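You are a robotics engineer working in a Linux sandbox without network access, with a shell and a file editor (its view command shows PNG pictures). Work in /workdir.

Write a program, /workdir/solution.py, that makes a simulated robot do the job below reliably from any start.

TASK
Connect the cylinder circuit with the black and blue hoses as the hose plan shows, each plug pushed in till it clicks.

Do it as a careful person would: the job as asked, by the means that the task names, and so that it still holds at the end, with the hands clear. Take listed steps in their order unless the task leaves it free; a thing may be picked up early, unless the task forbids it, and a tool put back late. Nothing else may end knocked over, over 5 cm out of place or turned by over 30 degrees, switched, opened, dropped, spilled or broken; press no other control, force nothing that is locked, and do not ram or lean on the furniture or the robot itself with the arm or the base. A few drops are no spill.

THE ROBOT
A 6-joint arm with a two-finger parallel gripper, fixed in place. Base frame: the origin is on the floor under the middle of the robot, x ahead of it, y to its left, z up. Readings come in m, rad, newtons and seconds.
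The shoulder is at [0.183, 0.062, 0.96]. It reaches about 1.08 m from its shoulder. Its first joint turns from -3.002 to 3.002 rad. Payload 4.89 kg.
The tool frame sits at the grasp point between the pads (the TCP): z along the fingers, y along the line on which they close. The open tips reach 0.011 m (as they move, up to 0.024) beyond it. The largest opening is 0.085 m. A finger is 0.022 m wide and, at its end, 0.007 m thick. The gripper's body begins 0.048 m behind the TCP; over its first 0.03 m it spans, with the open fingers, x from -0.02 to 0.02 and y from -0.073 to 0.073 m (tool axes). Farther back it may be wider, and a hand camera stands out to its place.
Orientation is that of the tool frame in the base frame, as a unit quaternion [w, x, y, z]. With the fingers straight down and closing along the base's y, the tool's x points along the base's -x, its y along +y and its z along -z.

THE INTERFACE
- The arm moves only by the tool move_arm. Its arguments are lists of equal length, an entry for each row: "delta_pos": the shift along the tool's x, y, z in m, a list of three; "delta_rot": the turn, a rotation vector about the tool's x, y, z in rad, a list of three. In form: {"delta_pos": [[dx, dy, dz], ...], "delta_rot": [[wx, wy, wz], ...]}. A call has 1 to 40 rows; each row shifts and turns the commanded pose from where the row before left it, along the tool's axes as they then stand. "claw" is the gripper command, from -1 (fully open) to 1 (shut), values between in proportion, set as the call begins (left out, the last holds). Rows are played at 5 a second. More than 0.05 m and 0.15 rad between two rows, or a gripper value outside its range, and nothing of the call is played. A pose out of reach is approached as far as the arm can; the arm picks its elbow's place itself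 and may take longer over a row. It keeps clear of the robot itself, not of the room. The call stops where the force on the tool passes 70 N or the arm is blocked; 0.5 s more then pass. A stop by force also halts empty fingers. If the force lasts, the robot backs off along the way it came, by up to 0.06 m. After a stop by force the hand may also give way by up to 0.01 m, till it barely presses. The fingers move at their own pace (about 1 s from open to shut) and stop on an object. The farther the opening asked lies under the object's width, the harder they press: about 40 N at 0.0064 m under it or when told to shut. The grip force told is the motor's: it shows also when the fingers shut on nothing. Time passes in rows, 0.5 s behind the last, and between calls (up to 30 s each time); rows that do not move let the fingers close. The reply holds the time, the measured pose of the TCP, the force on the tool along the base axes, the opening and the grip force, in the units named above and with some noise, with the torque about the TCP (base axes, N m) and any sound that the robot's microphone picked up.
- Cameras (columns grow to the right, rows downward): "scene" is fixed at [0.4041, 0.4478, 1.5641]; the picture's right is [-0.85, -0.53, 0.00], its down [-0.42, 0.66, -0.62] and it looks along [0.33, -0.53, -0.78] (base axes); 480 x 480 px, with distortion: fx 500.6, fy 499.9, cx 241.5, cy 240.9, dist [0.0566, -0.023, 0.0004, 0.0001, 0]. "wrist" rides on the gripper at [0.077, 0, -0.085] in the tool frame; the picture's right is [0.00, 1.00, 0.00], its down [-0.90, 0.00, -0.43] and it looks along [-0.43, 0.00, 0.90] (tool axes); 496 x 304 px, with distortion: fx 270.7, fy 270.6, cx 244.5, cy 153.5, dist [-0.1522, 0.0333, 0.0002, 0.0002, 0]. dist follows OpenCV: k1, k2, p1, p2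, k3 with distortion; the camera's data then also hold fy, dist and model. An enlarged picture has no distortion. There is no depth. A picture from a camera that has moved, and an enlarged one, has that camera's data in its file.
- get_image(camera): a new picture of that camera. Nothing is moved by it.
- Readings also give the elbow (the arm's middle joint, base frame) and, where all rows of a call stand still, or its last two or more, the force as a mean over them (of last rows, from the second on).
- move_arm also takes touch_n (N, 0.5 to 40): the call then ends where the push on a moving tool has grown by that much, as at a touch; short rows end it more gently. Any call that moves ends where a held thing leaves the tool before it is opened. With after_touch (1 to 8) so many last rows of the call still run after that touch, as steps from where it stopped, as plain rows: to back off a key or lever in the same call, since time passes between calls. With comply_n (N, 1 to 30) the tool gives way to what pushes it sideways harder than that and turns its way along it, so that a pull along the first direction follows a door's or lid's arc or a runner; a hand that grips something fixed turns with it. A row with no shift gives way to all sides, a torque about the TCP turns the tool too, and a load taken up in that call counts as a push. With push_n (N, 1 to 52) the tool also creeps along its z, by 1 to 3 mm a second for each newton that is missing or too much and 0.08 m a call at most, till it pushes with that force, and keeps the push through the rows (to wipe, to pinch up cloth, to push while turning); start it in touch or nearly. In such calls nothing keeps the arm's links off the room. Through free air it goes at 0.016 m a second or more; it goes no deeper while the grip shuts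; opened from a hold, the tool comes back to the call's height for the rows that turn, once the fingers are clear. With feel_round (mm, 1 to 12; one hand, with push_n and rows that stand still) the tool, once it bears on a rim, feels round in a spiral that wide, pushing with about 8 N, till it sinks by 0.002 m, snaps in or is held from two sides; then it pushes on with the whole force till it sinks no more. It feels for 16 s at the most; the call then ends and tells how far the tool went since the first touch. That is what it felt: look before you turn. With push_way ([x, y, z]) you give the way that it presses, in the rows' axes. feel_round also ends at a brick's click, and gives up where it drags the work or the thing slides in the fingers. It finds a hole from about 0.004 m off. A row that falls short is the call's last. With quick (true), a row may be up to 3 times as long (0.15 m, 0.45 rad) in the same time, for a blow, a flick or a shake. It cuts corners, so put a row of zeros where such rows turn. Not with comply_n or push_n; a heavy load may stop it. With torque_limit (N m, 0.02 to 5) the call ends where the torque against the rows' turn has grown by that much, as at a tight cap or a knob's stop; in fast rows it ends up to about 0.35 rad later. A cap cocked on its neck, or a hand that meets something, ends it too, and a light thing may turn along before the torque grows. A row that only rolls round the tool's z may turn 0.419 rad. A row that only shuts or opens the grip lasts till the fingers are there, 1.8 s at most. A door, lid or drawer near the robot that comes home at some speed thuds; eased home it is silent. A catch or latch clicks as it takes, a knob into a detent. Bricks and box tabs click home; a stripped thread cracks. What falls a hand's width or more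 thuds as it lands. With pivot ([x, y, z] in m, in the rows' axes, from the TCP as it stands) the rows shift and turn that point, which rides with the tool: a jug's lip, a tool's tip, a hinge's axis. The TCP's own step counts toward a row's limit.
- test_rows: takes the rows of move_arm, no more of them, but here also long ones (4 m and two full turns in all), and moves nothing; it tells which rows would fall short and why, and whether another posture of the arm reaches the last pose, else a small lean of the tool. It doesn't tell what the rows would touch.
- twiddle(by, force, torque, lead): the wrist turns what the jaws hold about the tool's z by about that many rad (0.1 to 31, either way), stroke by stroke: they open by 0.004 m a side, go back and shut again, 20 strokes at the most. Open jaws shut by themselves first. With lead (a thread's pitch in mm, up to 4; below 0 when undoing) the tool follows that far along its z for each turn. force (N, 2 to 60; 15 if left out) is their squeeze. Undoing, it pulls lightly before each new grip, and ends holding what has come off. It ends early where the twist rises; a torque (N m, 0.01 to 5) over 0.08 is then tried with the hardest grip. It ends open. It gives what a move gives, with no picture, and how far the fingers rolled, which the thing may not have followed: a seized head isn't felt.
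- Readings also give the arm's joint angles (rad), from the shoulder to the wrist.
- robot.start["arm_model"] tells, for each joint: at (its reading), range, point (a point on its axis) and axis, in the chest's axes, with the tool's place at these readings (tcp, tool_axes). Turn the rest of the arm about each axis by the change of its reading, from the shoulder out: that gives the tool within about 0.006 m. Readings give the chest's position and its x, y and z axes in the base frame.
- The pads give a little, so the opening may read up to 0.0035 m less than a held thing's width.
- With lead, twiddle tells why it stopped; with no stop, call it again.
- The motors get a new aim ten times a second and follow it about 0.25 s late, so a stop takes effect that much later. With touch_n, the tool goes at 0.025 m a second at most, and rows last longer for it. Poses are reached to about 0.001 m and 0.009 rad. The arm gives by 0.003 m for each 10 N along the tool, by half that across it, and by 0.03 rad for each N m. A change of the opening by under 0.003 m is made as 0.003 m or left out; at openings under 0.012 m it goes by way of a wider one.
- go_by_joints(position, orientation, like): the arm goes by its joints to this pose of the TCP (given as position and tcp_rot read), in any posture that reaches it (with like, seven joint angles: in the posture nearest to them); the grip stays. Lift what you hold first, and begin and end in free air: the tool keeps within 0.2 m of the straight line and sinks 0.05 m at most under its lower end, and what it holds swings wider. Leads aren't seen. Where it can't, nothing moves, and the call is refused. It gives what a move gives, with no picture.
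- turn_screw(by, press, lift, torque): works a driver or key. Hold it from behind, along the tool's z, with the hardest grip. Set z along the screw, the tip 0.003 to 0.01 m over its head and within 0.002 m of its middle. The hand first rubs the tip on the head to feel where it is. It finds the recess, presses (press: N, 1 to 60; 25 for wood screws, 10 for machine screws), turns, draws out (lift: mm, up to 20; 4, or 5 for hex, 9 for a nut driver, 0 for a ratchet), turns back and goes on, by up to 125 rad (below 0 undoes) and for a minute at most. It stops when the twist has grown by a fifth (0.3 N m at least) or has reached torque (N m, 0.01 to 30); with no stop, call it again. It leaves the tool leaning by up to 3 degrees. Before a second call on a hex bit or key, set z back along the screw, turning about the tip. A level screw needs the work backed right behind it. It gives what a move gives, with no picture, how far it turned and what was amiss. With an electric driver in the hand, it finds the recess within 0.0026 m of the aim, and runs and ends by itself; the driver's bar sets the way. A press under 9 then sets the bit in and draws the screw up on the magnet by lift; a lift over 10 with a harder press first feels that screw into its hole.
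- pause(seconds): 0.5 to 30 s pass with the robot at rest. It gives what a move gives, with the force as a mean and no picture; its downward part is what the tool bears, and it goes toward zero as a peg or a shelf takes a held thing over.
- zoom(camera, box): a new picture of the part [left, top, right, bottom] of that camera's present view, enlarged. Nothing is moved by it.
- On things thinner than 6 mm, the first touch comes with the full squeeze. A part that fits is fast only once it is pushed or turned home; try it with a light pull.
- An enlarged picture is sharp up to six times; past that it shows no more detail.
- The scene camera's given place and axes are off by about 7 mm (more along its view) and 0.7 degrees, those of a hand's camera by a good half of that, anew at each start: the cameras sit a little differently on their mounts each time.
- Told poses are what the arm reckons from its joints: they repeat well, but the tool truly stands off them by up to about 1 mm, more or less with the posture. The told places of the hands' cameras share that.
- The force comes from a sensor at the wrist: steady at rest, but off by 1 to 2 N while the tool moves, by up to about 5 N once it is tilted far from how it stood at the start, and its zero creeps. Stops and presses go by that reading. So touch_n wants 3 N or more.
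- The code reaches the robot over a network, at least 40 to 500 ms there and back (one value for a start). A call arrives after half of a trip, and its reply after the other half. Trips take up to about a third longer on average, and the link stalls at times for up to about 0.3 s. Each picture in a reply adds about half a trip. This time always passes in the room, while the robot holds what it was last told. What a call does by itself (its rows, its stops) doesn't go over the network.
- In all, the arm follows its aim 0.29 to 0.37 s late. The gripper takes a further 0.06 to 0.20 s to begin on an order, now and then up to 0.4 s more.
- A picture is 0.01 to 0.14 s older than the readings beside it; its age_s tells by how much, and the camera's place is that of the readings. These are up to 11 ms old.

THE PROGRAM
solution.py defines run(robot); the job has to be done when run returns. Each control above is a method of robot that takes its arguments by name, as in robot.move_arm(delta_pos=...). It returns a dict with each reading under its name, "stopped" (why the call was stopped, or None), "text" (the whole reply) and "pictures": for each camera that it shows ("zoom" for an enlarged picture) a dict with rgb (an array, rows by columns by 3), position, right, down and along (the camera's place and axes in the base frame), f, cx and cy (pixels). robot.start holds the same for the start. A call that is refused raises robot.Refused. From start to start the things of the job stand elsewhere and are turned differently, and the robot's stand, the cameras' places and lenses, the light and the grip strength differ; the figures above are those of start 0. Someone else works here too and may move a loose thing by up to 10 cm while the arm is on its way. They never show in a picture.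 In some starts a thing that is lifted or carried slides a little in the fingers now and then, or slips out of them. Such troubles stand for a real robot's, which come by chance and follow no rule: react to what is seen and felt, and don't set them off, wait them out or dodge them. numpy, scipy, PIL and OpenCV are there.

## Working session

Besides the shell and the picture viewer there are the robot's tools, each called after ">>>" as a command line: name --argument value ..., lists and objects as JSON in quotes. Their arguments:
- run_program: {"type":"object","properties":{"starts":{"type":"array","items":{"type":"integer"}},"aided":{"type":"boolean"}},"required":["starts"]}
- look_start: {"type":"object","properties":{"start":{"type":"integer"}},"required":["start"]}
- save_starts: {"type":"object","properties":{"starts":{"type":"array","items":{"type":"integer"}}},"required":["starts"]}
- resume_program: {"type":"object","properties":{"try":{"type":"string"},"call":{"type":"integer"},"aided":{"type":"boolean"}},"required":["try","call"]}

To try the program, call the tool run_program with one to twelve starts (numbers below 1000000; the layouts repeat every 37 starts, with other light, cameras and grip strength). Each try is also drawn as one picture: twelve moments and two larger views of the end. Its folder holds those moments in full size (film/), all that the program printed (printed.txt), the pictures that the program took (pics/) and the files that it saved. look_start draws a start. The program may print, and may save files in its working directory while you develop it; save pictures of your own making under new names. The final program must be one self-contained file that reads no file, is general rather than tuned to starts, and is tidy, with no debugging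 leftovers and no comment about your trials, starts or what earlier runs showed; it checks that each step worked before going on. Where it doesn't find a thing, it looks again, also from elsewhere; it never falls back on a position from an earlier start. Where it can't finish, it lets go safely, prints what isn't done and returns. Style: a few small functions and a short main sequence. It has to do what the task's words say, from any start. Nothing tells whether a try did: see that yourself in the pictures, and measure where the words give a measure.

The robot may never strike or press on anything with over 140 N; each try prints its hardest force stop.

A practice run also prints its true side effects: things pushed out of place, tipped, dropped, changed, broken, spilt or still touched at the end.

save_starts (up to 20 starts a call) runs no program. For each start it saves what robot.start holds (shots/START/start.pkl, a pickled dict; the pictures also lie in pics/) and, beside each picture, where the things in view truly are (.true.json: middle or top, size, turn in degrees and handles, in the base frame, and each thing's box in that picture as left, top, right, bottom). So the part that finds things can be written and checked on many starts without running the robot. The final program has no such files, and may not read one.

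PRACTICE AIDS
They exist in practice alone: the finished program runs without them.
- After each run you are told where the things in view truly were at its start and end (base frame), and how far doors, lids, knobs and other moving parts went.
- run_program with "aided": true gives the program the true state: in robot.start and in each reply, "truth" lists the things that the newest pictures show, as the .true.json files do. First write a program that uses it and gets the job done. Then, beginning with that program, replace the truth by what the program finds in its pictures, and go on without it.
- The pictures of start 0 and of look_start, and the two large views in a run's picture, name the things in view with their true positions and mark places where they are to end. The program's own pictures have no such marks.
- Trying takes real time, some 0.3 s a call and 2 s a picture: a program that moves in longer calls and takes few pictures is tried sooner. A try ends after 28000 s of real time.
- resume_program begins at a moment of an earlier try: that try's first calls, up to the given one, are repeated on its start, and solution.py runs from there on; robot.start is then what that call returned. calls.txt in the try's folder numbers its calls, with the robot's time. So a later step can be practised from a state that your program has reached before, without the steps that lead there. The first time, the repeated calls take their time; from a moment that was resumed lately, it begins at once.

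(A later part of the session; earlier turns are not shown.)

```bash
cd /workdir; cat build.sh; wc -l dev/*.py; cat dev/main.py
```

```text
cd /workdir; cat dev/main.py dev/debug.py $1 > solution.py; python3 -m py_compile solution.py
   36 dev/brief.py
    5 dev/cache.py
  184 dev/core.py
   23 dev/data.py
   52 dev/debug.py
    9 dev/ed.py
   40 dev/exp.py
   33 dev/fitw.py
   36 dev/lib0.py
  647 dev/main.py
  511 dev/main_v1.py
   35 dev/off.py
   18 dev/plan_test.py
   85 dev/see.py
   10 dev/story.py
   34 dev/t1.py
   18 dev/t2.py
   21 dev/t3.py
   21 dev/t4.py
   12 dev/t5.py
   21 dev/t6.py
   23 dev/t7.py
   10 dev/t8.py
   11 dev/t9.py
    5 dev/x0.py
   12 dev/x1.py
 1912 total
"""Connects the cylinder circuit with the black and blue hoses as the hose plan shows.

Places on the table are complex numbers in the rail's frame: the origin lies under port P1,
the real axis points into the ports and the imaginary axis to their left. A direction is a
complex number of length 1. Lengths are in m.
"""
from collections import namedtuple
from itertools import combinations

import cv2
import numpy as np
from scipy import ndimage as ndi
from scipy.optimize import least_squares
from scipy.spatial.transform import Rotation

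PLAN = [("black", "P2", "start 1"), ("black", "start 2", "valve 14"), ("blue", "P1", "valve 1"),
        ("blue", "valve 4", "A"), ("blue", "valve 2", "B")]
PORTS = {"P1": 0j, "P2": -0.032j, "start 1": -0.086j, "start 2": -0.118j, "valve 14": -0.172j,
         "valve 1": -0.204j, "valve 4": -0.236j, "valve 2": -0.268j, "A": -0.330j, "B": -0.430j}
PORT_HEIGHT = 0.0388
BENCH = (-0.32 - 0.665j, 0.012 + 0.1j)      # corners of the table top in front of the rail
HOSE_RADIUS, HOSE_LENGTH = 0.0025, {"black": 0.220, "blue": 0.370}
PLUG_HALF, PLUG_AXIS, STEM = 0.020, 0.0065, 0.010   # half length, height of the axis, stem length
COLLAR = 0.017                              # from a plug's middle back to its coloured collar
GRIP_BACK = 0.025                           # from a plug's middle to the pads' middle, on its collar
TIP_REACH, FINGER_HALF, OPENING = 0.024, 0.011, 0.021
CARRY_HEIGHT = 0.06
CAMERA_AT, CAMERA_ALONG = np.array([0.077, 0, -0.085]), np.array([-0.43, 0, 0.903])
TRACE_STEP = 0.005
UP = np.array([0, 0, 1.0])

End = namedtuple("End", "spot way score port", defaults=[None])
Hose = namedtuple("Hose", "colour first last path cost")
Pinch = namedtuple("Pinch", "spot way sense behind ahead drawback")


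# ---------------------------------------------------------------- arm and camera

def rotation(vector):
    return Rotation.from_rotvec(vector).as_matrix()


def tool_axes(yaw, lean):
    """Fingers down, camera behind them as seen along yaw, the hand leaning back by lean."""
    return rotation([0, 0, yaw]) @ rotation([0, -lean, 0]) @ np.diag([-1.0, 1, -1])


class View:
    """A picture of the hand camera; mount corrects the camera's told axes and place."""

    def __init__(self, picture, mount):
        self.rgb = picture["rgb"]
        self.told = (np.array(picture["position"]),
                     np.column_stack([picture[k] for k in ("right", "down", "along")]))
        self.focal, self.centre = picture["f"], np.array([picture["cx"], picture["cy"]])
        self.remount(mount)

    def remount(self, mount):
        self.at = self.told[0] + self.told[1] @ mount[3:]
        self.axes = self.told[1] @ rotation(mount[:3])

    def pixels(self, points):
        seen = (points - self.at) @ self.axes
        return seen[..., :2] / np.maximum(seen[..., 2:], 1e-3) * self.focal + self.centre

    def on_level(self, pixels, z):
        rays = np.c_[(pixels - self.centre) / self.focal, np.ones(len(pixels))] @ self.axes.T
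        return self.at + rays * (z - self.at[2]) / rays[:, 2:]


class Arm:
    def __init__(self, robot):
        self.robot, self.mount = robot, np.zeros(6)
        self.note(robot.start)
        self.yaw, self.lean = self.posture

    def note(self, reply):
        self.at, self.gap = np.array(reply["position"]), reply["finger_gap"]
        self.axes = Rotation.from_quat(np.roll(reply["tcp_rot"], -1)).as_matrix()
        self.force = np.array(reply.get("mean force", reply["ft_force"]))
        wound = reply["joint angles"][0] - reply["joint angles"][-1]
        yaw = wound + np.angle(complex(self.axes[1, 1], -self.axes[0, 1]) / np.exp(1j * wound))
        self.posture = np.array([yaw, -np.arcsin(self.axes[2, 0])])
        return reply

    def rows(self, goal, step):
        change = [self.yaw, self.lean] - self.posture
        count = 1 + int(max(np.linalg.norm(goal - self.at) / step, np.linalg.norm(change) / 0.13))
        axes, shifts, turns = self.axes, [], []
        for share in np.arange(1, count + 1) / count:
            after = tool_axes(*self.posture + share * change)
            shifts.append((axes.T @ (goal - self.at) / count).tolist())
            turns.append(Rotation.from_matrix(axes.T @ after).as_rotvec().tolist())
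            axes = after
        return shifts, turns

    def play(self, shifts, turns, **options):
        """Plays the rows and lets the arm settle; the reply is that of the last call."""
        shifts, turns = shifts + [[0, 0, 0]] * 2, turns + [[0, 0, 0]] * 2
        for i in range(0, len(shifts), 40):
            reply = self.note(self.robot.move_arm(delta_pos=shifts[i:i + 40], delta_rot=turns[i:i + 40], **options))
            if reply["stopped"]:
                break
        return reply

    def go(self, goal, yaw=None, lean=None, step=0.04, gap=None, **options):
        """Moves in a straight line; true if nothing stopped the arm."""
        self.yaw, self.lean = self.yaw if yaw is None else yaw, self.lean if lean is None else lean
        if gap is not None:
            options["claw"] = 1 - 2 * gap / 0.085
        return not self.play(*self.rows(goal, step), **options)["stopped"]

    def nudge(self, shift):
        """Shifts the commanded pose, so that a load already borne stays on."""
        count = 1 + int(np.linalg.norm(shift) / 0.002)
        return self.play([(self.axes.T @ shift / count).tolist()] * count, [[0, 0, 0]] * count)

    def grip(self, gap):
        self.note(self.robot.move_arm(delta_pos=[[0, 0, 0]], delta_rot=[[0, 0, 0]], claw=1 - 2 * gap / 0.085))

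    def look(self, *box):
        return View(self.robot.zoom(camera="wrist", box=list(box))["pictures"]["zoom"], self.mount)

    def face(self, target, distance, yaw, lean):
        """Brings the target to the middle of the picture."""
        return self.go(target - tool_axes(yaw, lean) @ (CAMERA_AT + CAMERA_ALONG * distance), yaw, lean, gap=0.085)


def in_reach(point, yaw, lean):
    """Whether the arm takes this pose with its elbow still bent and its last joint in range."""
    along = tool_axes(yaw, lean)[:, 2]
    wrist = point - 0.242 * along - [0.06, 0, 0.96]
    swing = np.arctan2(wrist[1], wrist[0]) - np.arcsin(min(1, 0.134 / np.hypot(*wrist[:2])))
    across = np.array([-np.sin(swing), np.cos(swing), 0])
    link = np.cross(along, across)
    span = np.linalg.norm(wrist - 0.134 * across - 0.1 * link / np.linalg.norm(link))
    return span < 0.803 and abs(swing - yaw) < 2.85


# ---------------------------------------------------------------- the rail

class Rail:
    def __init__(self, pose):
        self.origin, self.table, self.yaw = complex(*pose[:2]), pose[2] - PORT_HEIGHT, pose[3]

    def point(self, spot, height):
        flat = self.origin + np.exp(1j * self.yaw) * np.asarray(spot)
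        return np.stack(np.broadcast_arrays(flat.real, flat.imag, self.table + height), -1)

    def spot(self, point):
        return (complex(*point[:2]) - self.origin) / np.exp(1j * self.yaw)

    def ports(self):
        return self.point(list(PORTS.values()), PORT_HEIGHT)


def port_holes(view):
    """Pixels of the holes that blue rings enclose."""
    red, _, blue = np.moveaxis(view.rgb.astype(float), -1, 0)
    ring = blue - red > 0.3 * (blue + red + 30)
    labels, count = ndi.label(ndi.binary_fill_holes(ring) & ~ring)
    holes = [np.argwhere(labels == i) for i in range(1, count + 1)]
    return np.reshape([hole.mean(0)[::-1] for hole in holes if len(hole) >= 4], (-1, 2))


def match_rail(holes):
    """The rail pose (x, y, yaw) whose ports fit most of these holes, and about how many."""
    ports, best = np.array(list(PORTS.values())), (0, None)
    for a, b in combinations(sorted(holes, key=lambda hole: -hole.imag), 2):
        for p, q in combinations(ports, 2):
            if abs(p - q) > 0.08 and abs(abs(a - b) - abs(p - q)) < 0.012:
                yaw = np.angle((a - b) / (p - q))
                origin = (a + b - np.exp(1j * yaw) * (p + q)) / 2
                miss = abs(origin + np.exp(1j * yaw) * ports[:, None] - holes).min(1)
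                score = (1 - (miss / 0.012) ** 2).clip(0).sum()
                if score > best[0]:
                    best = score, (origin.real, origin.imag, yaw)
    return best


def fit_rail(views, pose):
    """Fits the camera's mount and the rail's pose to the port holes in all views."""
    sights = []
    for view in views:
        for hole in port_holes(view):
            miss = np.linalg.norm(view.pixels(Rail(pose).ports()) - hole, axis=1) / view.focal
            if miss.min() < 0.065:
                sights.append((view, miss.argmin(), hole))

    def misfit(x):
        for view in views:
            view.remount(x[:6])
        ports = Rail(x[6:]).ports()
        off = [(view.pixels(ports[i]) - hole) / view.focal / 0.001 for view, i, hole in sights]
        return np.r_[np.ravel(off), x[:3] / 0.007, x[3:6] / 0.004]

    fit = least_squares(misfit, np.r_[np.zeros(6), pose], loss="soft_l1")
    if len(sights) >= 10 and np.median(abs(fit.fun)) < 1:
        return fit.x[:6], Rail(fit.x[6:])


def find_rail(arm):
    """Finds the row of ports, then measures it and the camera's mount from close by."""
    for x, y, z in ((0.85, -0.08, 0.78), (0.8, -0.2, 0.78), (0.8, 0.1, 0.78), (0.95, -0.08, 0.78)):
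        arm.face(np.array([x, y, z - 0.02]), 0.45, 0, 0.4)
        views = [arm.look(left, 76, left + 210, 205) for left in (50, 236)]
        holes = np.vstack([view.on_level(port_holes(view), z) for view in views]) @ [1, 1j, 0]
        score, guess = match_rail(holes)
        if score < 6.5:
            continue
        pose, views = np.insert(guess, 2, z), []
        for spot, distance, yaw, lean in ((-0.06j, 0.2, 0.6, 0.45), (-0.2j, 0.3, 0, 0.1),
                                          (-0.2j, 0.19, 0, 0.65), (-0.36j, 0.2, -0.6, 0.45)):
            arm.face(Rail(pose).point(spot, PORT_HEIGHT), distance, pose[3] + yaw, lean)
            views.append(arm.look(124, 76, 372, 228))
        fitted = fit_rail(views, pose)
        if fitted:
            arm.mount, rail = fitted
            return rail


# ---------------------------------------------------------------- hoses and plugs in pictures

def patch(back, front, inner, outer):
    """Points of two strips that mirror each other about a plug's axis; the bounds are in mm."""
    u, v = np.meshgrid(np.arange(back, front + 0.1), np.arange(inner, outer + 0.1))
    return np.unique(np.r_[u + 1j * v, u - 1j * v]) / 1000


PLUG_INK = [(patch(-20, -15, 3, 5), 0.9), (patch(-20, -15, 0, 2), 0.4), (patch(-34, -21, 0, 1), 0.6),
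            (patch(-12, -2, 0, 5), -0.6), (patch(-1, 14, 0, 7), -1.0), (patch(-32, -24, 4, 7), -0.5),
            (patch(-20, -15, 8, 10), -0.5)]
PLUG_EDGES = [(patch(-11, 8, 0, 8), 0.8), (patch(-11, 8, 11, 13), -0.3)]


def stencil(shapes, scale):
    """The weighted patches as a filter about the collar, turned and scaled to a map's cells."""
    spots = np.concatenate([(shape + COLLAR) * scale for shape, _ in shapes])
    weights = np.concatenate([np.full(len(shape), weight / len(shape)) for shape, weight in shapes])
    return np.histogram2d(spots.imag, spots.real, [np.arange(-35.5, 36)] * 2, weights=weights)[0]


class Map:
    """A part of the table as seen from above, made of views from one camera place."""

    def __init__(self, views, rail, corner, far_corner, cell):
        self.corner, self.cell = corner, cell
        self.eye, self.eye_height = rail.spot(views[0].at), views[0].at[2] - rail.table
        size = (far_corner - corner) / cell
        self.spots = corner + cell * (np.arange(size.real) + 1j * np.arange(size.imag)[:, None])
        total, weight = 0.0, 1e-6
        for view in views:
            pixels = view.pixels(rail.point(self.spots, PLUG_AXIS)).astype(np.float32)
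            inset = np.minimum(pixels, np.array(view.rgb.shape[1::-1]) - 1 - pixels).min(-1).clip(0, 30)
            rgb = cv2.remap(view.rgb, pixels, None, cv2.INTER_LINEAR) + 3.0
            total += rgb / np.median(rgb[inset > 0], axis=0) * inset[..., None]
            weight += inset[..., None]
        self.rgb = rgb = np.where(weight > 1, total / weight, 1).astype(np.float32)
        self.develop(rgb)

    def develop(self, rgb, low=0.4, high=0.9):
        cell = self.cell
        bright = (rgb.max(-1) * 100).clip(1, 255)
        dark = np.log(cv2.medianBlur(bright.astype(np.uint8), int(0.02 / cell) * 2 + 1) / bright)
        tints = {"black": dark, "blue": np.log(rgb[..., 2] / rgb[..., 0])}
        self.tint = {colour: tint / np.clip(np.quantile(tint, 0.997), 0.6, 1.4) for colour, tint in tints.items()}
        self.ink = {colour: ((tint - low) / (high - low)).clip(0, 1) for colour, tint in self.tint.items()}
        self.edges = (ndi.gaussian_gradient_magnitude(dark, 0.0007 / cell) * 0.02 / cell).clip(0, 1)

    def read(self, layer, spots):
        at = (spots - self.corner) / self.cell
        return ndi.map_coordinates(layer, [at.imag, at.real], order=1)

    def likeness(self, colour, spots, ways):
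        """How much like a plug it looks: a coloured collar between a hose and a bare metal body."""
        return sum(weight * self.read(layer, spots[..., None] + ways[..., None] * shape).mean(-1)
                   for layer, shapes in ((self.ink[colour], PLUG_INK), (self.edges, PLUG_EDGES))
                   for shape, weight in shapes)

    def fit_plug(self, colour, guess, reach, swing):
        du, dv, turn = (a.ravel() for a in np.meshgrid(*[np.linspace(-1, 1, 5)] * 3))
        for shrink in (1, 0.4, 0.16):
            ways = guess.way * np.exp(1j * shrink * swing * turn)
            spots = guess.spot + shrink * reach * (du + 1j * dv) + COLLAR * (ways - guess.way)
            scores = self.likeness(colour, spots, ways)
            guess = End(spots[scores.argmax()], ways[scores.argmax()], scores.max())
        return guess

    def plugs(self, colour):
        ways = np.exp(1j * np.radians(np.arange(0, 360, 10)))
        scores = np.array([cv2.filter2D(self.ink[colour], -1, stencil(PLUG_INK, way / self.cell))
                           + cv2.filter2D(self.edges, -1, stencil(PLUG_EDGES, way / self.cell)) for way in ways])
        best, way = scores.max(0), ways[scores.argmax(0)]
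        peaks = (best == ndi.maximum_filter(best, int(0.015 / self.cell))) & (best > 1.2)
        plugs = [self.fit_plug(colour, End(spot + COLLAR * way, way, 0), 0.002, 0.15)
                 for spot, way in zip(self.spots[peaks], way[peaks])]
< truncated lines 326-373 >
...if link[0] == colour]
    plugs = [plug for plug in table.plugs(colour)
             if all(abs(plug.spot - PORTS[port]) > 0.035 for port in filled)][:9]
    loops = [table.trace(colour, seated(link[0]), [seated(link[1])])[0] for link in links if len(link) == 2]
    firsts = [seated(link[0]) for link in links if len(link) == 1] + (plugs if [] in links else [])
    options = [hose for first in firsts for hose in table.trace(colour, first, [None] + plugs) if hose.cost < 30]
    options = {frozenset(hose[1:3]): hose for hose in sorted(options, key=lambda hose: -hose.cost)}.values()
    readings = []
    for count in range(len(links) - len(loops) + 1):
        for hoses in combinations(options, count):
            ends = [end for hose in hoses for end in hose[1:3]]
            if (sum(not hose.first.port for hose in hoses) <= links.count([])
                    and all(abs(a.spot - b.spot) > 0.011 for a, b in combinations(ends, 2))):
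                merit = sum(15 - hose.cost for hose in hoses) + 4 * sum(end.score for end in ends)
                partner = next((hose.last for hose in hoses if hose.first.port), End(0j, 1, 0))
                readings.append((merit, partner, list(hoses)))
    merit, partner, hoses = max(readings, key=lambda reading: reading[0])
    rivals = [other for other, end, _ in readings if abs(end.spot - partner.spot) > 0.02 or
              (end.score and end != partner)]
    return loops + hoses, merit - max(rivals, default=-np.inf)


def overview(arm, rail, filled):
    yaw, lean = rail.yaw, -0.05
    arm.go(rail.point(-0.29 - 0.3j, 0.52) - tool_axes(yaw, lean) @ CAMERA_AT, yaw, lean, gap=0.085)
    views = [arm.look(left, top, left + 230, top + 141) for left in (25, 235) for top in (0, 95)]
    table = Map(views, rail, BENCH[0] - 0.015, BENCH[1], 0.001)
    readings = [find_hoses(table, colour, filled) for colour in HOSE_LENGTH]
    return [hose for hoses, _ in readings for hose in hoses], min(lead for _, lead in readings)


# ---------------------------------------------------------------- choosing what to take

def flipped(hose):
    return hose._replace(first=hose.last, last=hose.first, path=hose.path[::-1])


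def clutter_round(hose, hoses):
    """Points and radii of all other hoses and their plugs; loops count as thick, as they stand up."""
    spots, radii = [[1 + 0j]], [[PLUG_AXIS]]
    for other in hoses:
        if {*other[1:3]} != {*hose[1:3]}:
            spots += [other.path] + [end.spot + end.way * np.linspace(-0.014, 0.014, 8) for end in other[1:3]]
            radii += [np.full(len(other.path), PLUG_AXIS if other.last.port else HOSE_RADIUS), np.full(16, PLUG_AXIS)]
    return np.concatenate(spots), np.concatenate(radii)


def room_on_table(spots, ways, clutter):
    """The free distance round the fingers where they stand astride these directions."""
    near = (clutter[0] - np.asarray(spots)[..., None]) / np.asarray(ways)[..., None]
    apart = np.hypot((abs(near.real) - FINGER_HALF - 0.003).clip(0), (abs(near.imag) - OPENING / 2 - 0.007).clip(0))
    return (apart - clutter[1]).min(-1)


def room_at_rail(spots, ways, filled):
    """The free distance between the hand and the valves or the plugs in them."""
    plugged = sum(abs(PORTS[port].imag - spots.imag) < 0.065 for port in filled) > 0
    fingers = 0.045 * abs(ways.imag) + 0.015 * abs(ways.real) + np.where(plugged, 0.032, 0.008)
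    return -spots.real - np.maximum(fingers, -0.1 * ways.real)


def hand_point(rail, spot, way, height, lean):
    """Where the TCP is when the fingertips hold what lies at this spot, with its axis this high."""
    drop = TIP_REACH * np.cos(lean) + FINGER_HALF * np.sin(lean) - PLUG_AXIS
    return rail.point(spot - way * drop * np.tan(lean), height + drop)


def hand_yaw(rail, way):
    """The tool's yaw for a direction; the last joint has more room clockwise."""
    return rail.yaw + np.angle(way * np.exp(0.4j)) - 0.4


def collar(plug):
    return plug.spot - GRIP_BACK * plug.way


def reaches(rail, spot, way, lean=0):
    return all(in_reach(hand_point(rail, spot, way, height, lean), hand_yaw(rail, way), lean)
               for height in (PLUG_AXIS, PLUG_AXIS + 0.08))


def pick_lean(rail, plug, port):
    """The least lean at which the arm reaches both the plug and the port."""
    return next((lean for lean in (0, 0.05, 0.1, 0.15)
                 if all(reaches(rail, collar(end), end.way, lean) for end in (plug, seated(port)))), None)


def plug_room(rail, hose, plug, port, clutter, filled):
    """The free distance round the hand at this plug; below zero if it cannot be taken there."""
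    if pick_lean(rail, plug, port) is None or (hose.first.port and np.angle(plug.way) > 1):
        return -0.05
    crossed = abs(plug.spot + plug.way * np.linspace(-0.015, 0.005, 5)[:, None] - clutter[0]).min() - 0.006
    return min(room_on_table(collar(plug), plug.way, clutter), room_at_rail(collar(plug), plug.way, filled), crossed)


def choose(rail, hoses, filled):
    """The next hose, turned so that its last end is to go in; the port; whether the plug lies free."""
    colour, *ports = next(link for link in PLAN if not set(link[1:]) <= filled)
    port, options = next(port for port in ports if port not in filled), []
    for hose in hoses:
        if hose.colour == colour and not hose.last.port and bool(hose.first.port) == (port == ports[1]):
            if not hose.first.port and hose.first.spot.imag > hose.last.spot.imag:
                hose = flipped(hose)
            free = hose.last.score and plug_room(rail, hose, hose.last, port, clutter_round(hose, hoses), filled) > 0
            options.append((0.1 * free + 2 * hose.path.real.mean() + hose.path.imag.mean(), hose, free))
    _, hose, free = max(options, key=lambda option: option[0], default=(0, None, False))
    return hose, port, free


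def off_bench(spot):
    """How far a spot lies outside the part of the table where a plug is safe."""
    low, high = BENCH[0] + 0.04 + 0.06j, -0.03 + 0.02j
    return abs(spot - complex(np.clip(spot.real, low.real, high.real), np.clip(spot.imag, low.imag, high.imag)))


def direction(step):
    return np.exp(1j * np.angle(step))


def places_to_pinch(rail, hose, clutter, filled):
    """Points of a hose and its plugs that the hand can come to, each with a drawback."""
    body = np.array([-0.016, -0.011, -0.006, -0.001])
    line = np.r_[hose.first.spot + hose.first.way * body[::-1], hose.path, hose.last.spot + hose.last.way * body]
    ways = direction(ndi.gaussian_filter1d(line, 1.5, order=1, mode="nearest"))
    solid, runs = (clutter[0][clutter[1] > HOSE_RADIUS], PLUG_AXIS), TRACE_STEP * np.arange(len(line))
    for spot, way, behind, ahead in zip(line, ways, runs, runs[::-1]):
        on_plug = (behind < 0.008 and hose.first.score) or (ahead < 0.008 and hose.last.score)
        sense = -1 if way.real < -0.4 else 1
        if ((on_plug or min(behind, ahead) > 0.035) and (behind > 0.1 or not hose.first.port) and spot.imag < 0.065
                and room_at_rail(spot, sense * way, filled) > 0 and reaches(rail, spot, sense * way)):
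            blocked = room_on_table(spot, way, solid if on_plug else clutter) < 0.001
            drawback = 0.2 * blocked + 0.015 * (room_on_table(spot, way, clutter) < 0) + 0.01 * (not on_plug)
            yield Pinch(spot, way, sense, behind, ahead, drawback + 0.1 * min(ahead, 0.15))


def random_pull(hose, pinch, dice):
    """A new spot and direction for the pinched point and where the last plug would end; None if it pushes."""
    if hose.first.port:
        swing = dice.uniform(-0.1, 1.4)
        bend = swing * dice.uniform(1.2, 2.2)
        spot = hose.path[0] - 0.93 * (pinch.behind - 0.02) * np.sinc(bend / 2 / np.pi) * np.exp(1j * swing)
    else:
        spot = pinch.spot + dice.uniform(0.02, 0.3) * np.exp(2j * np.pi * dice.random())
    runs = np.array([0 if hose.first.port else pinch.behind, pinch.ahead])
    to_ends = np.array([hose.first.spot, hose.last.spot]) - spot
    if any((runs > 0.07) & (abs(to_ends) < 0.95 * runs)):
        return None
    dragged = 1 - np.exp(-(runs / 0.08) ** 2)
    trails = dragged * direction(to_ends)
    way = -np.exp(1j * bend) if hose.first.port else direction(trails[1] - trails[0])
    plug_way = direction((1 - dragged[1]) * way + trails[1])
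    return spot, way, End(spot + plug_way * pinch.ahead, plug_way, 0)


def plan_shift(rail, hose, port, clutter, filled, dice):
    """Where to pinch a hose and where to pull it so that its last plug comes free; None if nowhere."""
    pinches, options = list(places_to_pinch(rail, hose, clutter, filled)), []
    odds = np.exp([-pinch.drawback / 0.01 for pinch in pinches])
    for i in dice.choice(len(pinches), 1500, p=odds / odds.sum()) if pinches else ():
        pinch, pull = pinches[i], random_pull(hose, pinches[i], dice)
        if pull and off_bench(pull[0]) < 0.01:
            start, goal, plug = (pinch.spot, pinch.sense * pinch.way), (pull[0], pinch.sense * pull[1]), pull[2]
            turn = abs(hand_yaw(rail, goal[1]) - hand_yaw(rail, start[1]))
            if turn < 2.4 and reaches(rail, *goal) and room_at_rail(*goal, filled) > 0:
                awkward = 0.03 * max(abs(hand_yaw(rail, plug.way) + 0.2) - 2.1, 0)
                merit = (min(plug_room(rail, hose, plug, port, clutter, filled), 0.03) - off_bench(plug.spot)
                         + min(room_on_table(*goal, clutter), 0.005) - pinch.drawback - awkward
                         - 0.05 * abs(goal[0] - pinch.spot) - 0.005 * turn)
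                options.append((merit, (start, goal)))
    return max(options, key=lambda option: option[0], default=(0, None))[1]


# ---------------------------------------------------------------- handling

def look_closely(arm, rail, colour, plug, lean):
    """Hovers over a plug and measures it anew; None if it is no longer there."""
    yaw = hand_yaw(rail, plug.way)
    arm.go(hand_point(rail, plug.spot, plug.way, PLUG_AXIS, lean) - 0.08 * tool_axes(yaw, lean)[:, 2], yaw, lean)
    corner = 0.05 + 0.05j
    near = Map([arm.look(148, 92, 348, 214)], rail, plug.spot - corner, plug.spot + corner, 0.0004)
    found = near.fit_plug(colour, plug, 0.005, 0.2)
    return found if found.score > 1.3 else None


def touch_down(arm, rail, spot, way, lean, gap):
    """Lowers the fingertips till they touch; gives how far that is above the table."""
    point = hand_point(rail, spot, way, PLUG_AXIS, lean)
    arm.go(point + CARRY_HEIGHT * UP, hand_yaw(rail, way), lean, gap=gap)
    if arm.go(point + 0.006 * UP, step=0.01, touch_n=8):
        arm.go(point - 0.004 * UP, step=0.001, touch_n=4)
    rise = arm.at[2] - point[2]
    arm.nudge(0.0005 * UP)
    return rise


def let_go(arm):
    arm.grip(OPENING)
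    arm.go(arm.at + 0.08 * UP, step=0.02)


def holds_collar(arm):
    return 0.0105 < arm.gap < 0.0126


def pick(arm, rail, plug, lean):
    """Takes a plug by its collar, the pads against the shoulder ahead; gives the rise, or None."""
    rise = touch_down(arm, rail, collar(plug) - 0.004 * plug.way, plug.way, lean, OPENING)
    if rise < 0.0032:
        arm.grip(0.013)
        arm.nudge(0.007 * (rail.point(plug.way, 0) - rail.point(0, 0)))
        arm.grip(0)
        if holds_collar(arm):
            return rise
    let_go(arm)


def carry(arm, goal, yaw, height):
    """Lifts what is held to this height and brings it to the goal; true if nothing caught on the way."""
    return (arm.go(np.r_[arm.at[:2], height], step=0.015, touch_n=6)
            and arm.go(np.r_[goal[:2], height], yaw, step=0.02, touch_n=6)
            and arm.go(goal, step=0.01, touch_n=6))


def push_home(arm, rail, port, rise):
    """Pushes the held plug into the port; true once it has clicked."""
    home = hand_point(rail, collar(seated(port)), 1, PORT_HEIGHT + rise, arm.lean)
    inward = rail.point(1, 0) - rail.point(0, 0)
    arm.go(home - 0.012 * inward, step=0.005, touch_n=10)
    rest = arm.force
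    for _ in range(18):
        clicked = "snap" in arm.nudge(0.0015 * inward)["text"]
        push, short = (rest - arm.force) @ inward, (home - arm.at) @ inward
        if clicked or push > 32 or (push > 10 and short > 0.0085):
            break
    arm.nudge((3 - push) / 3000 * inward)
    if not clicked:
        arm.go(home - 0.02 * inward, step=0.003, touch_n=10)
    return clicked


def plug_in(arm, rail, hose, port):
    """Puts the hose's last plug into the port; where that fails, the plug is laid back."""
    lean = pick_lean(rail, hose.last, port)
    plug = look_closely(arm, rail, hose.colour, hose.last, lean)
    rise = plug and pick(arm, rail, plug, lean)
    if rise is None:
        return False
    origin, yaw = arm.at, arm.yaw
    before = hand_point(rail, collar(seated(port)) - 0.02, 1, PORT_HEIGHT + rise, lean)
    arrived = carry(arm, before, rail.yaw, origin[2] + CARRY_HEIGHT) and holds_collar(arm)
    arm.look(200, 160, 296, 270)
    clicked = arrived and push_home(arm, rail, port, rise)
    if not clicked and arm.gap > 0.001:
        carry(arm, origin + 0.003 * UP, yaw, origin[2] + CARRY_HEIGHT)
    let_go(arm)
    return clicked


def shift_hose(arm, rail, start, goal):
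    """Pinches a hose and lays that point down at the goal."""
    touch_down(arm, rail, *start, 0, OPENING)
    arm.grip(0)
    if arm.gap > 0.001:
        carry(arm, hand_point(rail, *goal, PLUG_AXIS + 0.005, 0), hand_yaw(rail, goal[1]), arm.at[2] + 0.045)
    let_go(arm)


def rake(arm, rail, hose, filled):
    """Draws a hose away from the rail with the shut fingertips."""
    crowded = sum(abs(PORTS[port].imag - hose.path.imag) < 0.05 for port in filled)
    far = [not reaches(rail, spot, 1, 0.5) for spot in hose.path]
    spot = hose.path[np.argmin(hose.path.real + crowded + far)]
    spot = complex(min(spot.real + 0.016, 0.002), spot.imag)
    arm.go(hand_point(rail, spot - 0.05, 1, 0.1, 0.5), rail.yaw, 0.5, gap=0)
    touch_down(arm, rail, spot, 1, 0.5, 0)
    arm.go(arm.at + rail.point(-0.09, 0) - rail.point(0, 0), step=0.005, touch_n=15)
    arm.go(arm.at + 0.1 * UP, step=0.02)


def free_plug(arm, rail, hose, port, hoses, filled, dice):
    shift = plan_shift(rail, hose, port, clutter_round(hose, hoses), filled, dice)
    if shift:
        shift_hose(arm, rail, *shift)
    else:
        rake(arm, rail, hose, filled)


def run(robot):
    arm, filled, dice = Arm(robot), set(), np.random.default_rng(0)
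    rail, setbacks, failed = find_rail(arm), 0, 0
    while len(filled) < len(PORTS) and setbacks < 8:
        hoses, lead = overview(arm, rail, filled)
        hose, port, free = choose(rail, hoses, filled)
        setbacks += 1
        if free and lead > 4 and failed < 2:
            failed += 1
            if plug_in(arm, rail, hose, port):
                filled.add(port)
                setbacks = failed = 0
        elif hose:
            free_plug(arm, rail, hose, port, hoses, filled, dice)
            failed = 0
    overview(arm, rail, filled)
    print("filled", len(filled))
```

```bash
cd /workdir; sed -n 270,335p dev/main.py; echo ------; cat dev/debug.py; echo -----; cat dev/fitw.py dev/data.py dev/cache.py dev/ed.py dev/brief.py
```

```text
    def read(self, layer, spots):
        at = (spots - self.corner) / self.cell
        return ndi.map_coordinates(layer, [at.imag, at.real], order=1)

    def likeness(self, colour, spots, ways):
        """How much like a plug it looks: a coloured collar between a hose and a bare metal body."""
        return sum(weight * self.read(layer, spots[..., None] + ways[..., None] * shape).mean(-1)
                   for layer, shapes in ((self.ink[colour], PLUG_INK), (self.edges, PLUG_EDGES))
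                   for shape, weight in shapes)

    def fit_plug(self, colour, guess, reach, swing):
        du, dv, turn = (a.ravel() for a in np.meshgrid(*[np.linspace(-1, 1, 5)] * 3))
        for shrink in (1, 0.4, 0.16):
            ways = guess.way * np.exp(1j * shrink * swing * turn)
            spots = guess.spot + shrink * reach * (du + 1j * dv) + COLLAR * (ways - guess.way)
            scores = self.likeness(colour, spots, ways)
            guess = End(spots[scores.argmax()], ways[scores.argmax()], scores.max())
        return guess

    def plugs(self, colour):
        ways = np.exp(1j * np.radians(np.arange(0, 360, 10)))
        scores = np.array([cv2.filter2D(self.ink[colour], -1, stencil(PLUG_INK, way / self.cell))
                           + cv2.filter2D(self.edges, -1, stencil(PLUG_EDGES, way / self.cell)) for way in ways])
        best, way = scores.max(0), ways[scores.argmax(0)]
        peaks = (best == ndi.maximum_filter(best, int(0.015 / self.cell))) & (best > 1.2)
        plugs = [self.fit_plug(colour, End(spot + COLLAR * way, way, 0), 0.002, 0.15)
                 for spot, way in zip(self.spots[peaks], way[peaks])]
        return sorted((plug for plug in plugs if plug.score > 1.3), key=lambda plug: -plug.score)

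    def trace(self, colour, first, lasts):
        """Follows a hose for its length from one end; gives the best way to each of the other ends.

        None among these stands for wherever the hose itself leads.
        """
        own, other = (self.ink[c] for c in sorted(self.ink, key=lambda c: c != colour))
        hose = np.maximum(ndi.gaussian_filter(own, 0.001 / self.cell) / 0.85, 0.5 * other).clip(0, 1)
        turns, length = np.array([0, 0.07, -0.07, 0.16, -0.16, 0.3, -0.3]), HOSE_LENGTH[colour]
        spots = first.spot - first.way * (PLUG_HALF + np.linspace(-0.003j, 0.003j, 5))
        ways, costs, history, best = np.full(5, -first.way), np.zeros(5), [], {}
        for run in np.arange(TRACE_STEP, length + 0.016, TRACE_STEP):
            ways = (ways[:, None] * np.exp(1j * turns)).ravel()
            spots = np.repeat(spots, len(turns)) + TRACE_STEP * ways
            to_port = min(run if first.port else 1, length - run if lasts[0] and lasts[0].port else 1)
            height = (PORT_HEIGHT - PLUG_AXIS) * np.exp(-(to_port / 0.11) ** 2)
            shown = self.eye + (spots - self.eye) * self.eye_height / (self.eye_height - height)
            costs = (costs[:, None] + 8 * turns ** 2).ravel() + 1 - self.read(hose, shown)
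            order = np.argsort(costs)
            bins = np.round(spots[order] / 0.002) + 1e3 * (1 + 1j) * np.round(np.angle(ways[order]) / 0.12)
            keep = order[np.sort(np.unique(bins, return_index=True)[1])[:700]]
            spots, ways, costs = spots[keep], ways[keep], costs[keep]
            history.append((spots, keep // len(turns)))
            for key in lasts if run > length - 0.016 else ():
                last = key or End(spots[0] + ways[0] * PLUG_HALF, ways[0], 0.0)
                total = (costs + abs(spots - last.spot + last.way * PLUG_HALF) ** 2 / 0.004 ** 2
                         + 8 * np.angle(ways / last.way) ** 2 + ((run - length) / 0.008) ** 2)
                if key not in best or total.min() < best[key].cost:
                    best[key] = Hose(colour, first, last, walk_back(history, total.argmin()), total.min())
        return list(best.values())


def walk_back(history, i):
    path = []
    for spots, parents in history[::-1]:
        path.append(spots[i])
        i = parents[i]
    return np.array(path[::-1])
------


# ================= development wrapper
import pickle as _pk, sys as _sys, time as _time, traceback as _tb
np.set_printoptions(precision=4,suppress=True,linewidth=200)
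_L=open('log.txt','w'); _S=dict(n=0,truth=None,data=[],views=[],calls=0,depth=0)
def _log(*a): print(*a,file=_L,flush=True)
def _fmt(x):
    if isinstance(x,End): return f"End({x.spot*1000:.1f},{np.degrees(np.angle(x.way)):.0f}deg,{x.score:.2f},{x.port})"
    if isinstance(x,Hose): return f"Hose({x.colour},{_fmt(x.first)},{_fmt(x.last)},{x.cost:.1f})"
    if isinstance(x,(list,tuple)): return '['+', '.join(_fmt(y) for y in x)+']'
    if isinstance(x,(float,np.floating)): return f"{x:.4f}"
    if isinstance(x,complex): return f"{x:.4f}"
    if isinstance(x,Rail): return f"Rail({x.origin:.4f},{x.table:.4f},{x.yaw:.4f})"
    if isinstance(x,(Arm,View,Map,set,np.random.Generator)) or (isinstance(x,np.ndarray) and x.size>3): return '.'
    return str(x)
class _Robot:
    def __init__(s,r): s.r=r; s.start=r.start; s.Refused=r.Refused
    def __getattr__(s,name):
        def call(**kw):
            r=getattr(s.r,name)(**kw); _S['calls']+=1
            if r.get('truth') is not None: _S['truth']=r['truth']
            if 'position' in r:
                extra=' | '.join(l for l in r['text'].split('\n') if not l.startswith(('time_s','position','tcp_rot','ft_','wrist_','finger_','grasp_','joint','elbow','chest','mean force')))
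                _log(f"    #{_S['calls']} t={r['time_s']} p={r['position']} F={r.get('mean force',r['ft_force'])} gap={r['finger_gap']} g={r['grasp_force']} {extra[:110]}")
            for p in r.get('pictures',{}).values():
                p=dict(p); p['png']=cv2.imencode('.png',p.pop('rgb'))[1]; p['truth']=_S['truth']; p['call']=_S['calls']; _S['views'].append(p)
            return r
        return call
def _wrap(name):
    f=globals()[name]
    def g(*a,**k):
        n=len(_S['views']); c=_S['calls']; rec=dict(fn=name,call=c,filled=next((set(x) for x in a if isinstance(x,set)),None))
        _log('>',name,f'@{c}',' '.join(_fmt(x) for x in a if not isinstance(x,list)))
        t=_time.process_time(); out=f(*a,**k)
        if name=='overview':
            for h in out[0]: _log('   ',_fmt(h))
            _log('<',name,_fmt(out[1:]),f'cpu {_time.process_time()-t:.1f}')
        else: _log('<',name,_fmt(out))
        arm=next((x for x in a if isinstance(x,Arm)),None); rail=next((x for x in a if isinstance(x,Rail)),None)
        plain=lambda x: (type(x).__name__,[plain(y) for y in x]) if isinstance(x,(End,Hose)) else [plain(y) for y in x] if isinstance(x,(list,tuple)) else None if isinstance(x,(Arm,Rail,View,Map,np.random.Generator)) else set(x) if isinstance(x,set) else x
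        rec.update(views=list(range(n,len(_S['views']))),mount=arm and arm.mount,rail=rail and [rail.origin.real,rail.origin.imag,rail.table+PORT_HEIGHT,rail.yaw],args=plain(a),out=plain(out))
        _S['data'].append(rec)
        return out
    globals()[name]=g
for _n in ('find_rail','overview','choose','look_closely','pick','push_home','plug_in','let_go','shift_hose','rake','plan_shift','touch_down','put_down','held_pose','free_plug','pinch','carry'):
    if _n in globals(): _wrap(_n)
_run=run
def run(robot):
    try: (globals().get('resume') or _run)(_Robot(robot))
    except Exception: _log(_tb.format_exc()); raise
    finally: _pk.dump(dict(data=_S['data'],views=_S['views']),open('data.pkl','wb'))
-----
from data import *
from scipy.optimize import minimize
from scipy import ndimage as ndi
C=pickle.load(open('/tmp/cache.pkl','rb'))
def cmap(c,*a):
    M=S.Map.__new__(S.Map); M.corner,M.cell,M.eye,M.eye_height=S.BENCH[0]-0.015,0.001,c['eye'],c['eh']
    M.rgb=c['rgb'].astype(np.float32); h,w=M.rgb.shape[:2]; M.spots=M.corner+M.cell*(np.arange(w)+1j*np.arange(h)[:,None]); M.develop(M.rgb,*a); return M
STR=[(-20,-15,3,5),(-20,-15,0,2),(-20,-15,8,10),(-34,-22,0,1),(-32,-24,4,7),(-12,-2,0,4),(-1,9,0,4),(-12,9,5,8),(-12,9,11,13),(12,19,0,2),(12,19,5,8),(23,29,0,4)]
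PT=[S.patch(*s) for s in STR]
def feats(M,c,p):
    o='blue' if c=='black' else 'black'
    L=[M.ink[c],M.tint[c].clip(-0.3,1.2),M.edges,M.ink[o]]
    return np.array([[M.read(l,p.spot+p.way*s).mean() for s in PT] for l in L]).ravel()
if __name__=='__main__':
    X=[];Y=[];I=[]; rng=np.random.default_rng(0)
    for c in C[::1]:
        M=cmap(c)
        for col in('black','blue'):
            T=[t for t in c['T'] if t[0]==col and t[3]<0.02 and t[1].imag<0.07 and t[2] is not None]
            for t in T:
                p=M.fit_plug(col,S.End(t[1],t[2],0),0.003,0.1); X.append(feats(M,col,p)); Y.append(1); I.append((c['d'],c['k'],col,p.score,p.spot))
                for du,dv,da in((4,0,0),(-4,0,0),(0,3.5,0),(0,0,0.45)):
                    sg=rng.choice([-1,1]); w=p.way*np.exp(1j*da*sg); q=S.End(p.spot-0.017*p.way+p.way*(du+1j*dv*sg)/1000+0.017*w,w,0)
                    X.append(feats(M,col,q)); Y.append(-1); I.append((c['d'],c['k'],col,0,q.spot))
            if c['k']%2: continue
            for p in M.plugs(col):
                if any(abs(p.spot-S.PORTS[q])<0.04 for q in c['filled']) or any(abs(p.spot-t[1])<0.012 for t in c['T'] if t[0]==col): continue
                X.append(feats(M,col,p)); Y.append(0); I.append((c['d'],c['k'],col,p.score,p.spot))
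    pickle.dump((np.array(X),np.array(Y),I),open('/tmp/feat.pkl','wb'))
    Y=np.array(Y)
    for col in('black','blue'):
        s=np.array([i[3] for i in I]); m=np.array([i[2]==col for i in I])
        print(col,'true',np.percentile(s[m&(Y==1)],[0,1,2,5,25,50]),'false',(m&(Y==0)).sum(),np.sort(s[m&(Y==0)])[::-1][[0,2,5,10]])
from off import *
def true_plugs(R,rec):
    """colour, spot, way (None if unknown), height"""
    rail=S.Rail(rec['rail']); out=[]; T=[t for i in rec['views'] for t in R.truth(i)]
    ends=np.array([c for t in T if t['name'].endswith('hose') for c in t['corners']]).reshape(-1,3)
    for t in T:
        if t['name'].endswith('plug'):
            m=np.array(t['centre']); z=rail.spot(m); c=t['name'].split()[0]
            if all(abs(z-o[1])>0.003 or o[0]!=c for o in out):
                dd=abs(np.linalg.norm(ends-m,axis=1)-0.02); way=None
                if len(dd) and dd.min()<0.0016: way=S.direction(z-rail.spot(ends[dd.argmin()]))
                out.append((c,z,way,m[2]-0.74))
    return out
def overviews(pats):
    for pat in pats:
        for d in sorted(glob.glob('/workdir/runs/'+pat)):
            R=Run(d)
            for k,rec in enumerate(R.recs('overview')):
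                if R.truth(rec['views'][0]) or R.truth(rec['views'][-1]): yield d.split('/')[-1],k,R,rec
def crop(M,layer,spot,way,scale=3):
    u,v=np.meshgrid(np.arange(-50,30,1/scale),np.arange(-18,18,1/scale)); z=spot+way*(u+1j*v)/1000
    if layer.ndim==3: return np.dstack([M.read(layer[...,c],z) for c in (2,1,0)])
    return np.dstack([M.read(layer,z)]*3)
from data import *
out=[]
for d,k,R,rec in overviews(sys.argv[1:]):
    M=R.map(rec); out.append(dict(d=d,k=k,rgb=M.rgb.astype(np.float16),T=true_plugs(R,rec),filled=rec['filled'],eye=M.eye,eh=M.eye_height))
pickle.dump(out,open('/tmp/cache.pkl','wb')); print(len(out))
s=open('/workdir/dev/main.py').read()
def rep(a,b):
    global s
    assert s.count(a)==1,(s.count(a),a)
    s=s.replace(a,b)
def between(a,b,new):
    global s
    i=s.index(a); j=s.index(b,i) if b else len(s); s=s[:i]+new+s[j:]
def save(): open('/workdir/dev/main.py','w').write(s)
"""one line per action of a run"""
import re,sys
CL=[0]; K=[0]
def show(line):
    m=re.search(r'lead=(\S+) .* c([\d.]+), .*True\] L([\d.]+) pick ok (\d+)\S+ g\d+$',line)
    if m and float(m[1].strip(']'))>10 and float(m[3])>1.8 and int(m[4])<24: CL[0]+=1
    else: print(K[0],line.replace('lead=inf] ',''))
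    K[0]+=1
for d in sys.argv[1:]:
    K[0]=0
    L=open('/workdir/runs/'+d+'/log.txt').read().split('\n'); print('==',d)
    line=''; fn=[]; peak=0; g=0
    for l in L:
        if l.startswith('> '):
            fn.append(l.split()[1])
            if fn[-1]=='overview':
                if line: show(line)
                line=l.split()[2]; 
            if fn[-1]=='push_home': peak=0; lat=''
            if fn[-1] in('rake','shift_hose'): line+=' '+fn[-1].upper()
        elif l.startswith('< '):
            n=fn.pop(); v=l.split(' ',2)[2]
            if n=='find_rail': print(v)
            if n=='overview': line+=' lead='+v.split()[0][1:5]
            if n=='choose': line+=' '+re.sub(r'Hose\((\w+),End\([^)]*\),End\(([^)]*),[^,]*\),([\d.]+)\)',r'\1 \2 c\3',v)
            if n=='look_closely': line+=' L'+(v.split(',')[2] if ',' in v else '-')
            if n=='pick': line+=' pick' if v!='None' else f' NOPICK gap {gap}'
            if n=='push_home': line+=(' ok' if v=='True' else ' MISS')+f' {peak:.0f}{lat} g{g:.0f}'
        elif l.startswith('    #'):
            m=re.search(r'F=\[(.*?), (.*?), (.*?)\] gap=(\S+) g=(\S+)',l)
            if float(m[5])>10: gap=m[4]; g=float(m[5])
            if fn and fn[-1]=='push_home' and -float(m[1])>peak: peak=-float(m[1]); lat=f'({float(m[2]):.0f},{float(m[3]):.0f})'
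            if 'stopped' in l and fn and fn[-1]!='touch_down': line+=f' [STOP {fn[-1]}: {l.split("stopped")[1][:45]}]'
            if 'heard' in l and 'snap' not in l: line+=' ['+l.split('heard')[1][:20]+']'
        elif 'Traceback' in l or 'Error' in l: line+=' '+l
    show(line); print('   clean:',CL[0]); CL[0]=0
```

```bash
cd /workdir; cat dev/t8.py dev/t9.py dev/story.py dev/plan_test.py dev/x0.py; ls runs | tail -30; ls -la /tmp/*.pkl
```

```text
from off import *
ims=[]
for d in sys.argv[2:]:
    d,_,sel=d.partition(':'); R=Run('/workdir/runs/'+d)
    for k in sel.split(','):
        rec=R.recs('overview')[int(k)]; M=R.map(rec)
        ims.append(draw(M,[],f'{d} {k}'))
        M.rgb=np.dstack([M.ink['black'],M.ink['black']*0+0.3*M.edges,M.ink['blue']])*1.8
        ims.append(draw(M,[]))
mont(ims,'/workdir/pics/a.png',2,float(sys.argv[1]))
from data import *
from scipy import ndimage as ndi
C=pickle.load(open('/tmp/cache.pkl','rb')); seen={}
for c in C:
    if seen.get(c['d'][4:],0)>=2 or c['k'] not in (0,9): continue
    seen[c['d'][4:]]=seen.get(c['d'][4:],0)+1
    rgb=c['rgb'].astype(np.float32); grey=(rgb.max(-1)*100).clip(1,255); dark=-np.log(grey/cv2.medianBlur(grey.astype(np.uint8),41))
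    dark=ndi.gaussian_filter(dark,0.7); bl=ndi.gaussian_filter(np.log(rgb[...,2]/rgb[...,0]),0.7)
    top=lambda a,n: np.sort(a.ravel())[-n]
    print(c['d'],c['k'],'dark',np.round([top(dark,n) for n in(150,400,800,1500)],2),'blue',np.round([top(bl,n) for n in(300,1000,2000,4000)],2),'dark on blue',np.round(np.percentile(dark[bl>top(bl,4000)],[50,95]),2))
R=Run('../runs/016_start37'); ims=[cv2.imdecode(R.pics[i]['png'],1)[100:250,150:350,::-1] for i in (6,10,11)]; mont(ims,'../pics/a.png',3,2)
from off import *
ims=[]
for d in sys.argv[3:]:
    d,_,sel=d.partition(':')
    R=Run('/workdir/runs/'+d); recs=list(enumerate(R.recs('overview')))
    if sel: recs=eval(f'recs[{sel}]') if ':' in sel else [recs[int(k)] for k in sel.split(',')]
    for k,r in recs:
        out=unplain(r['out'])
        ims.append(draw(R.map(r),out[0],f"{d} {k} @{r['call']} n={len(r['filled'])} lead={out[1]:.0f}"))
mont(ims,'/workdir/pics/a.png',int(sys.argv[1]),float(sys.argv[2]))
from off import *
import time
ims=[]
for d in sys.argv[3:]:
  d,_,sel=d.partition(':'); R=Run('/workdir/runs/'+d)
  for k in sel.split(','):
    rec=R.recs('overview')[int(k)]
    rail=S.Rail(rec['rail']); M=R.map(rec); H=unplain(rec['out'])[0]; t=time.time()
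    h,port,free=S.choose(rail,H,rec['filled'])
    im=draw(M,H,f'{d} {k} {port} {bool(free)}'); hh,w=im.shape[:2]
    px=lambda z:(int(round(w-1-(z-M.corner).imag/M.cell)),int(round(hh-1-(z-M.corner).real/M.cell)))
    for seed in range(2):
        sh=S.plan_shift(rail,h,port,S.clutter_round(h,H),rec['filled'],np.random.default_rng(seed))
        if sh:
            cv2.arrowedLine(im,px(sh[0][0]),px(sh[1][0]),(255,255,255),2,tipLength=0.08); cv2.line(im,px(sh[1][0]-0.02*sh[1][1]),px(sh[1][0]+0.02*sh[1][1]),(0,0,255),2)
    print(round((time.time()-t)/2,1),end=' ')
    ims.append(im)
mont(ims,'/workdir/pics/a.png',int(sys.argv[1]),float(sys.argv[2]))

def setup(robot, rail, mount, yaw, lean):
    robot.start=robot.move_arm(delta_pos=[[0,0,0]]*2,delta_rot=[[0,0,0]]*2)
    arm=Arm(robot); arm.mount=np.array(mount); arm.yaw,arm.lean=yaw,lean
    return arm,Rail(rail)
004_start0
005_start0
006_start0
007_start0
008_start0
009_start17
009_start25
009_start26
009_start28
009_start31
009_start32
009_start5
009_start9
010_start0
010_start9
011_start0
012_start9
013_start9
014_start0
014_start9
015_start0
015_start28
015_start32
015_start5
016_start17
016_start25
016_start26
016_start31
016_start37
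016_start69
-rw-r--r-- 1 agent agent 293245000 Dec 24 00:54 /tmp/cache.pkl
-rw-r--r-- 1 agent agent   1386914 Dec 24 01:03 /tmp/feat.pkl
```

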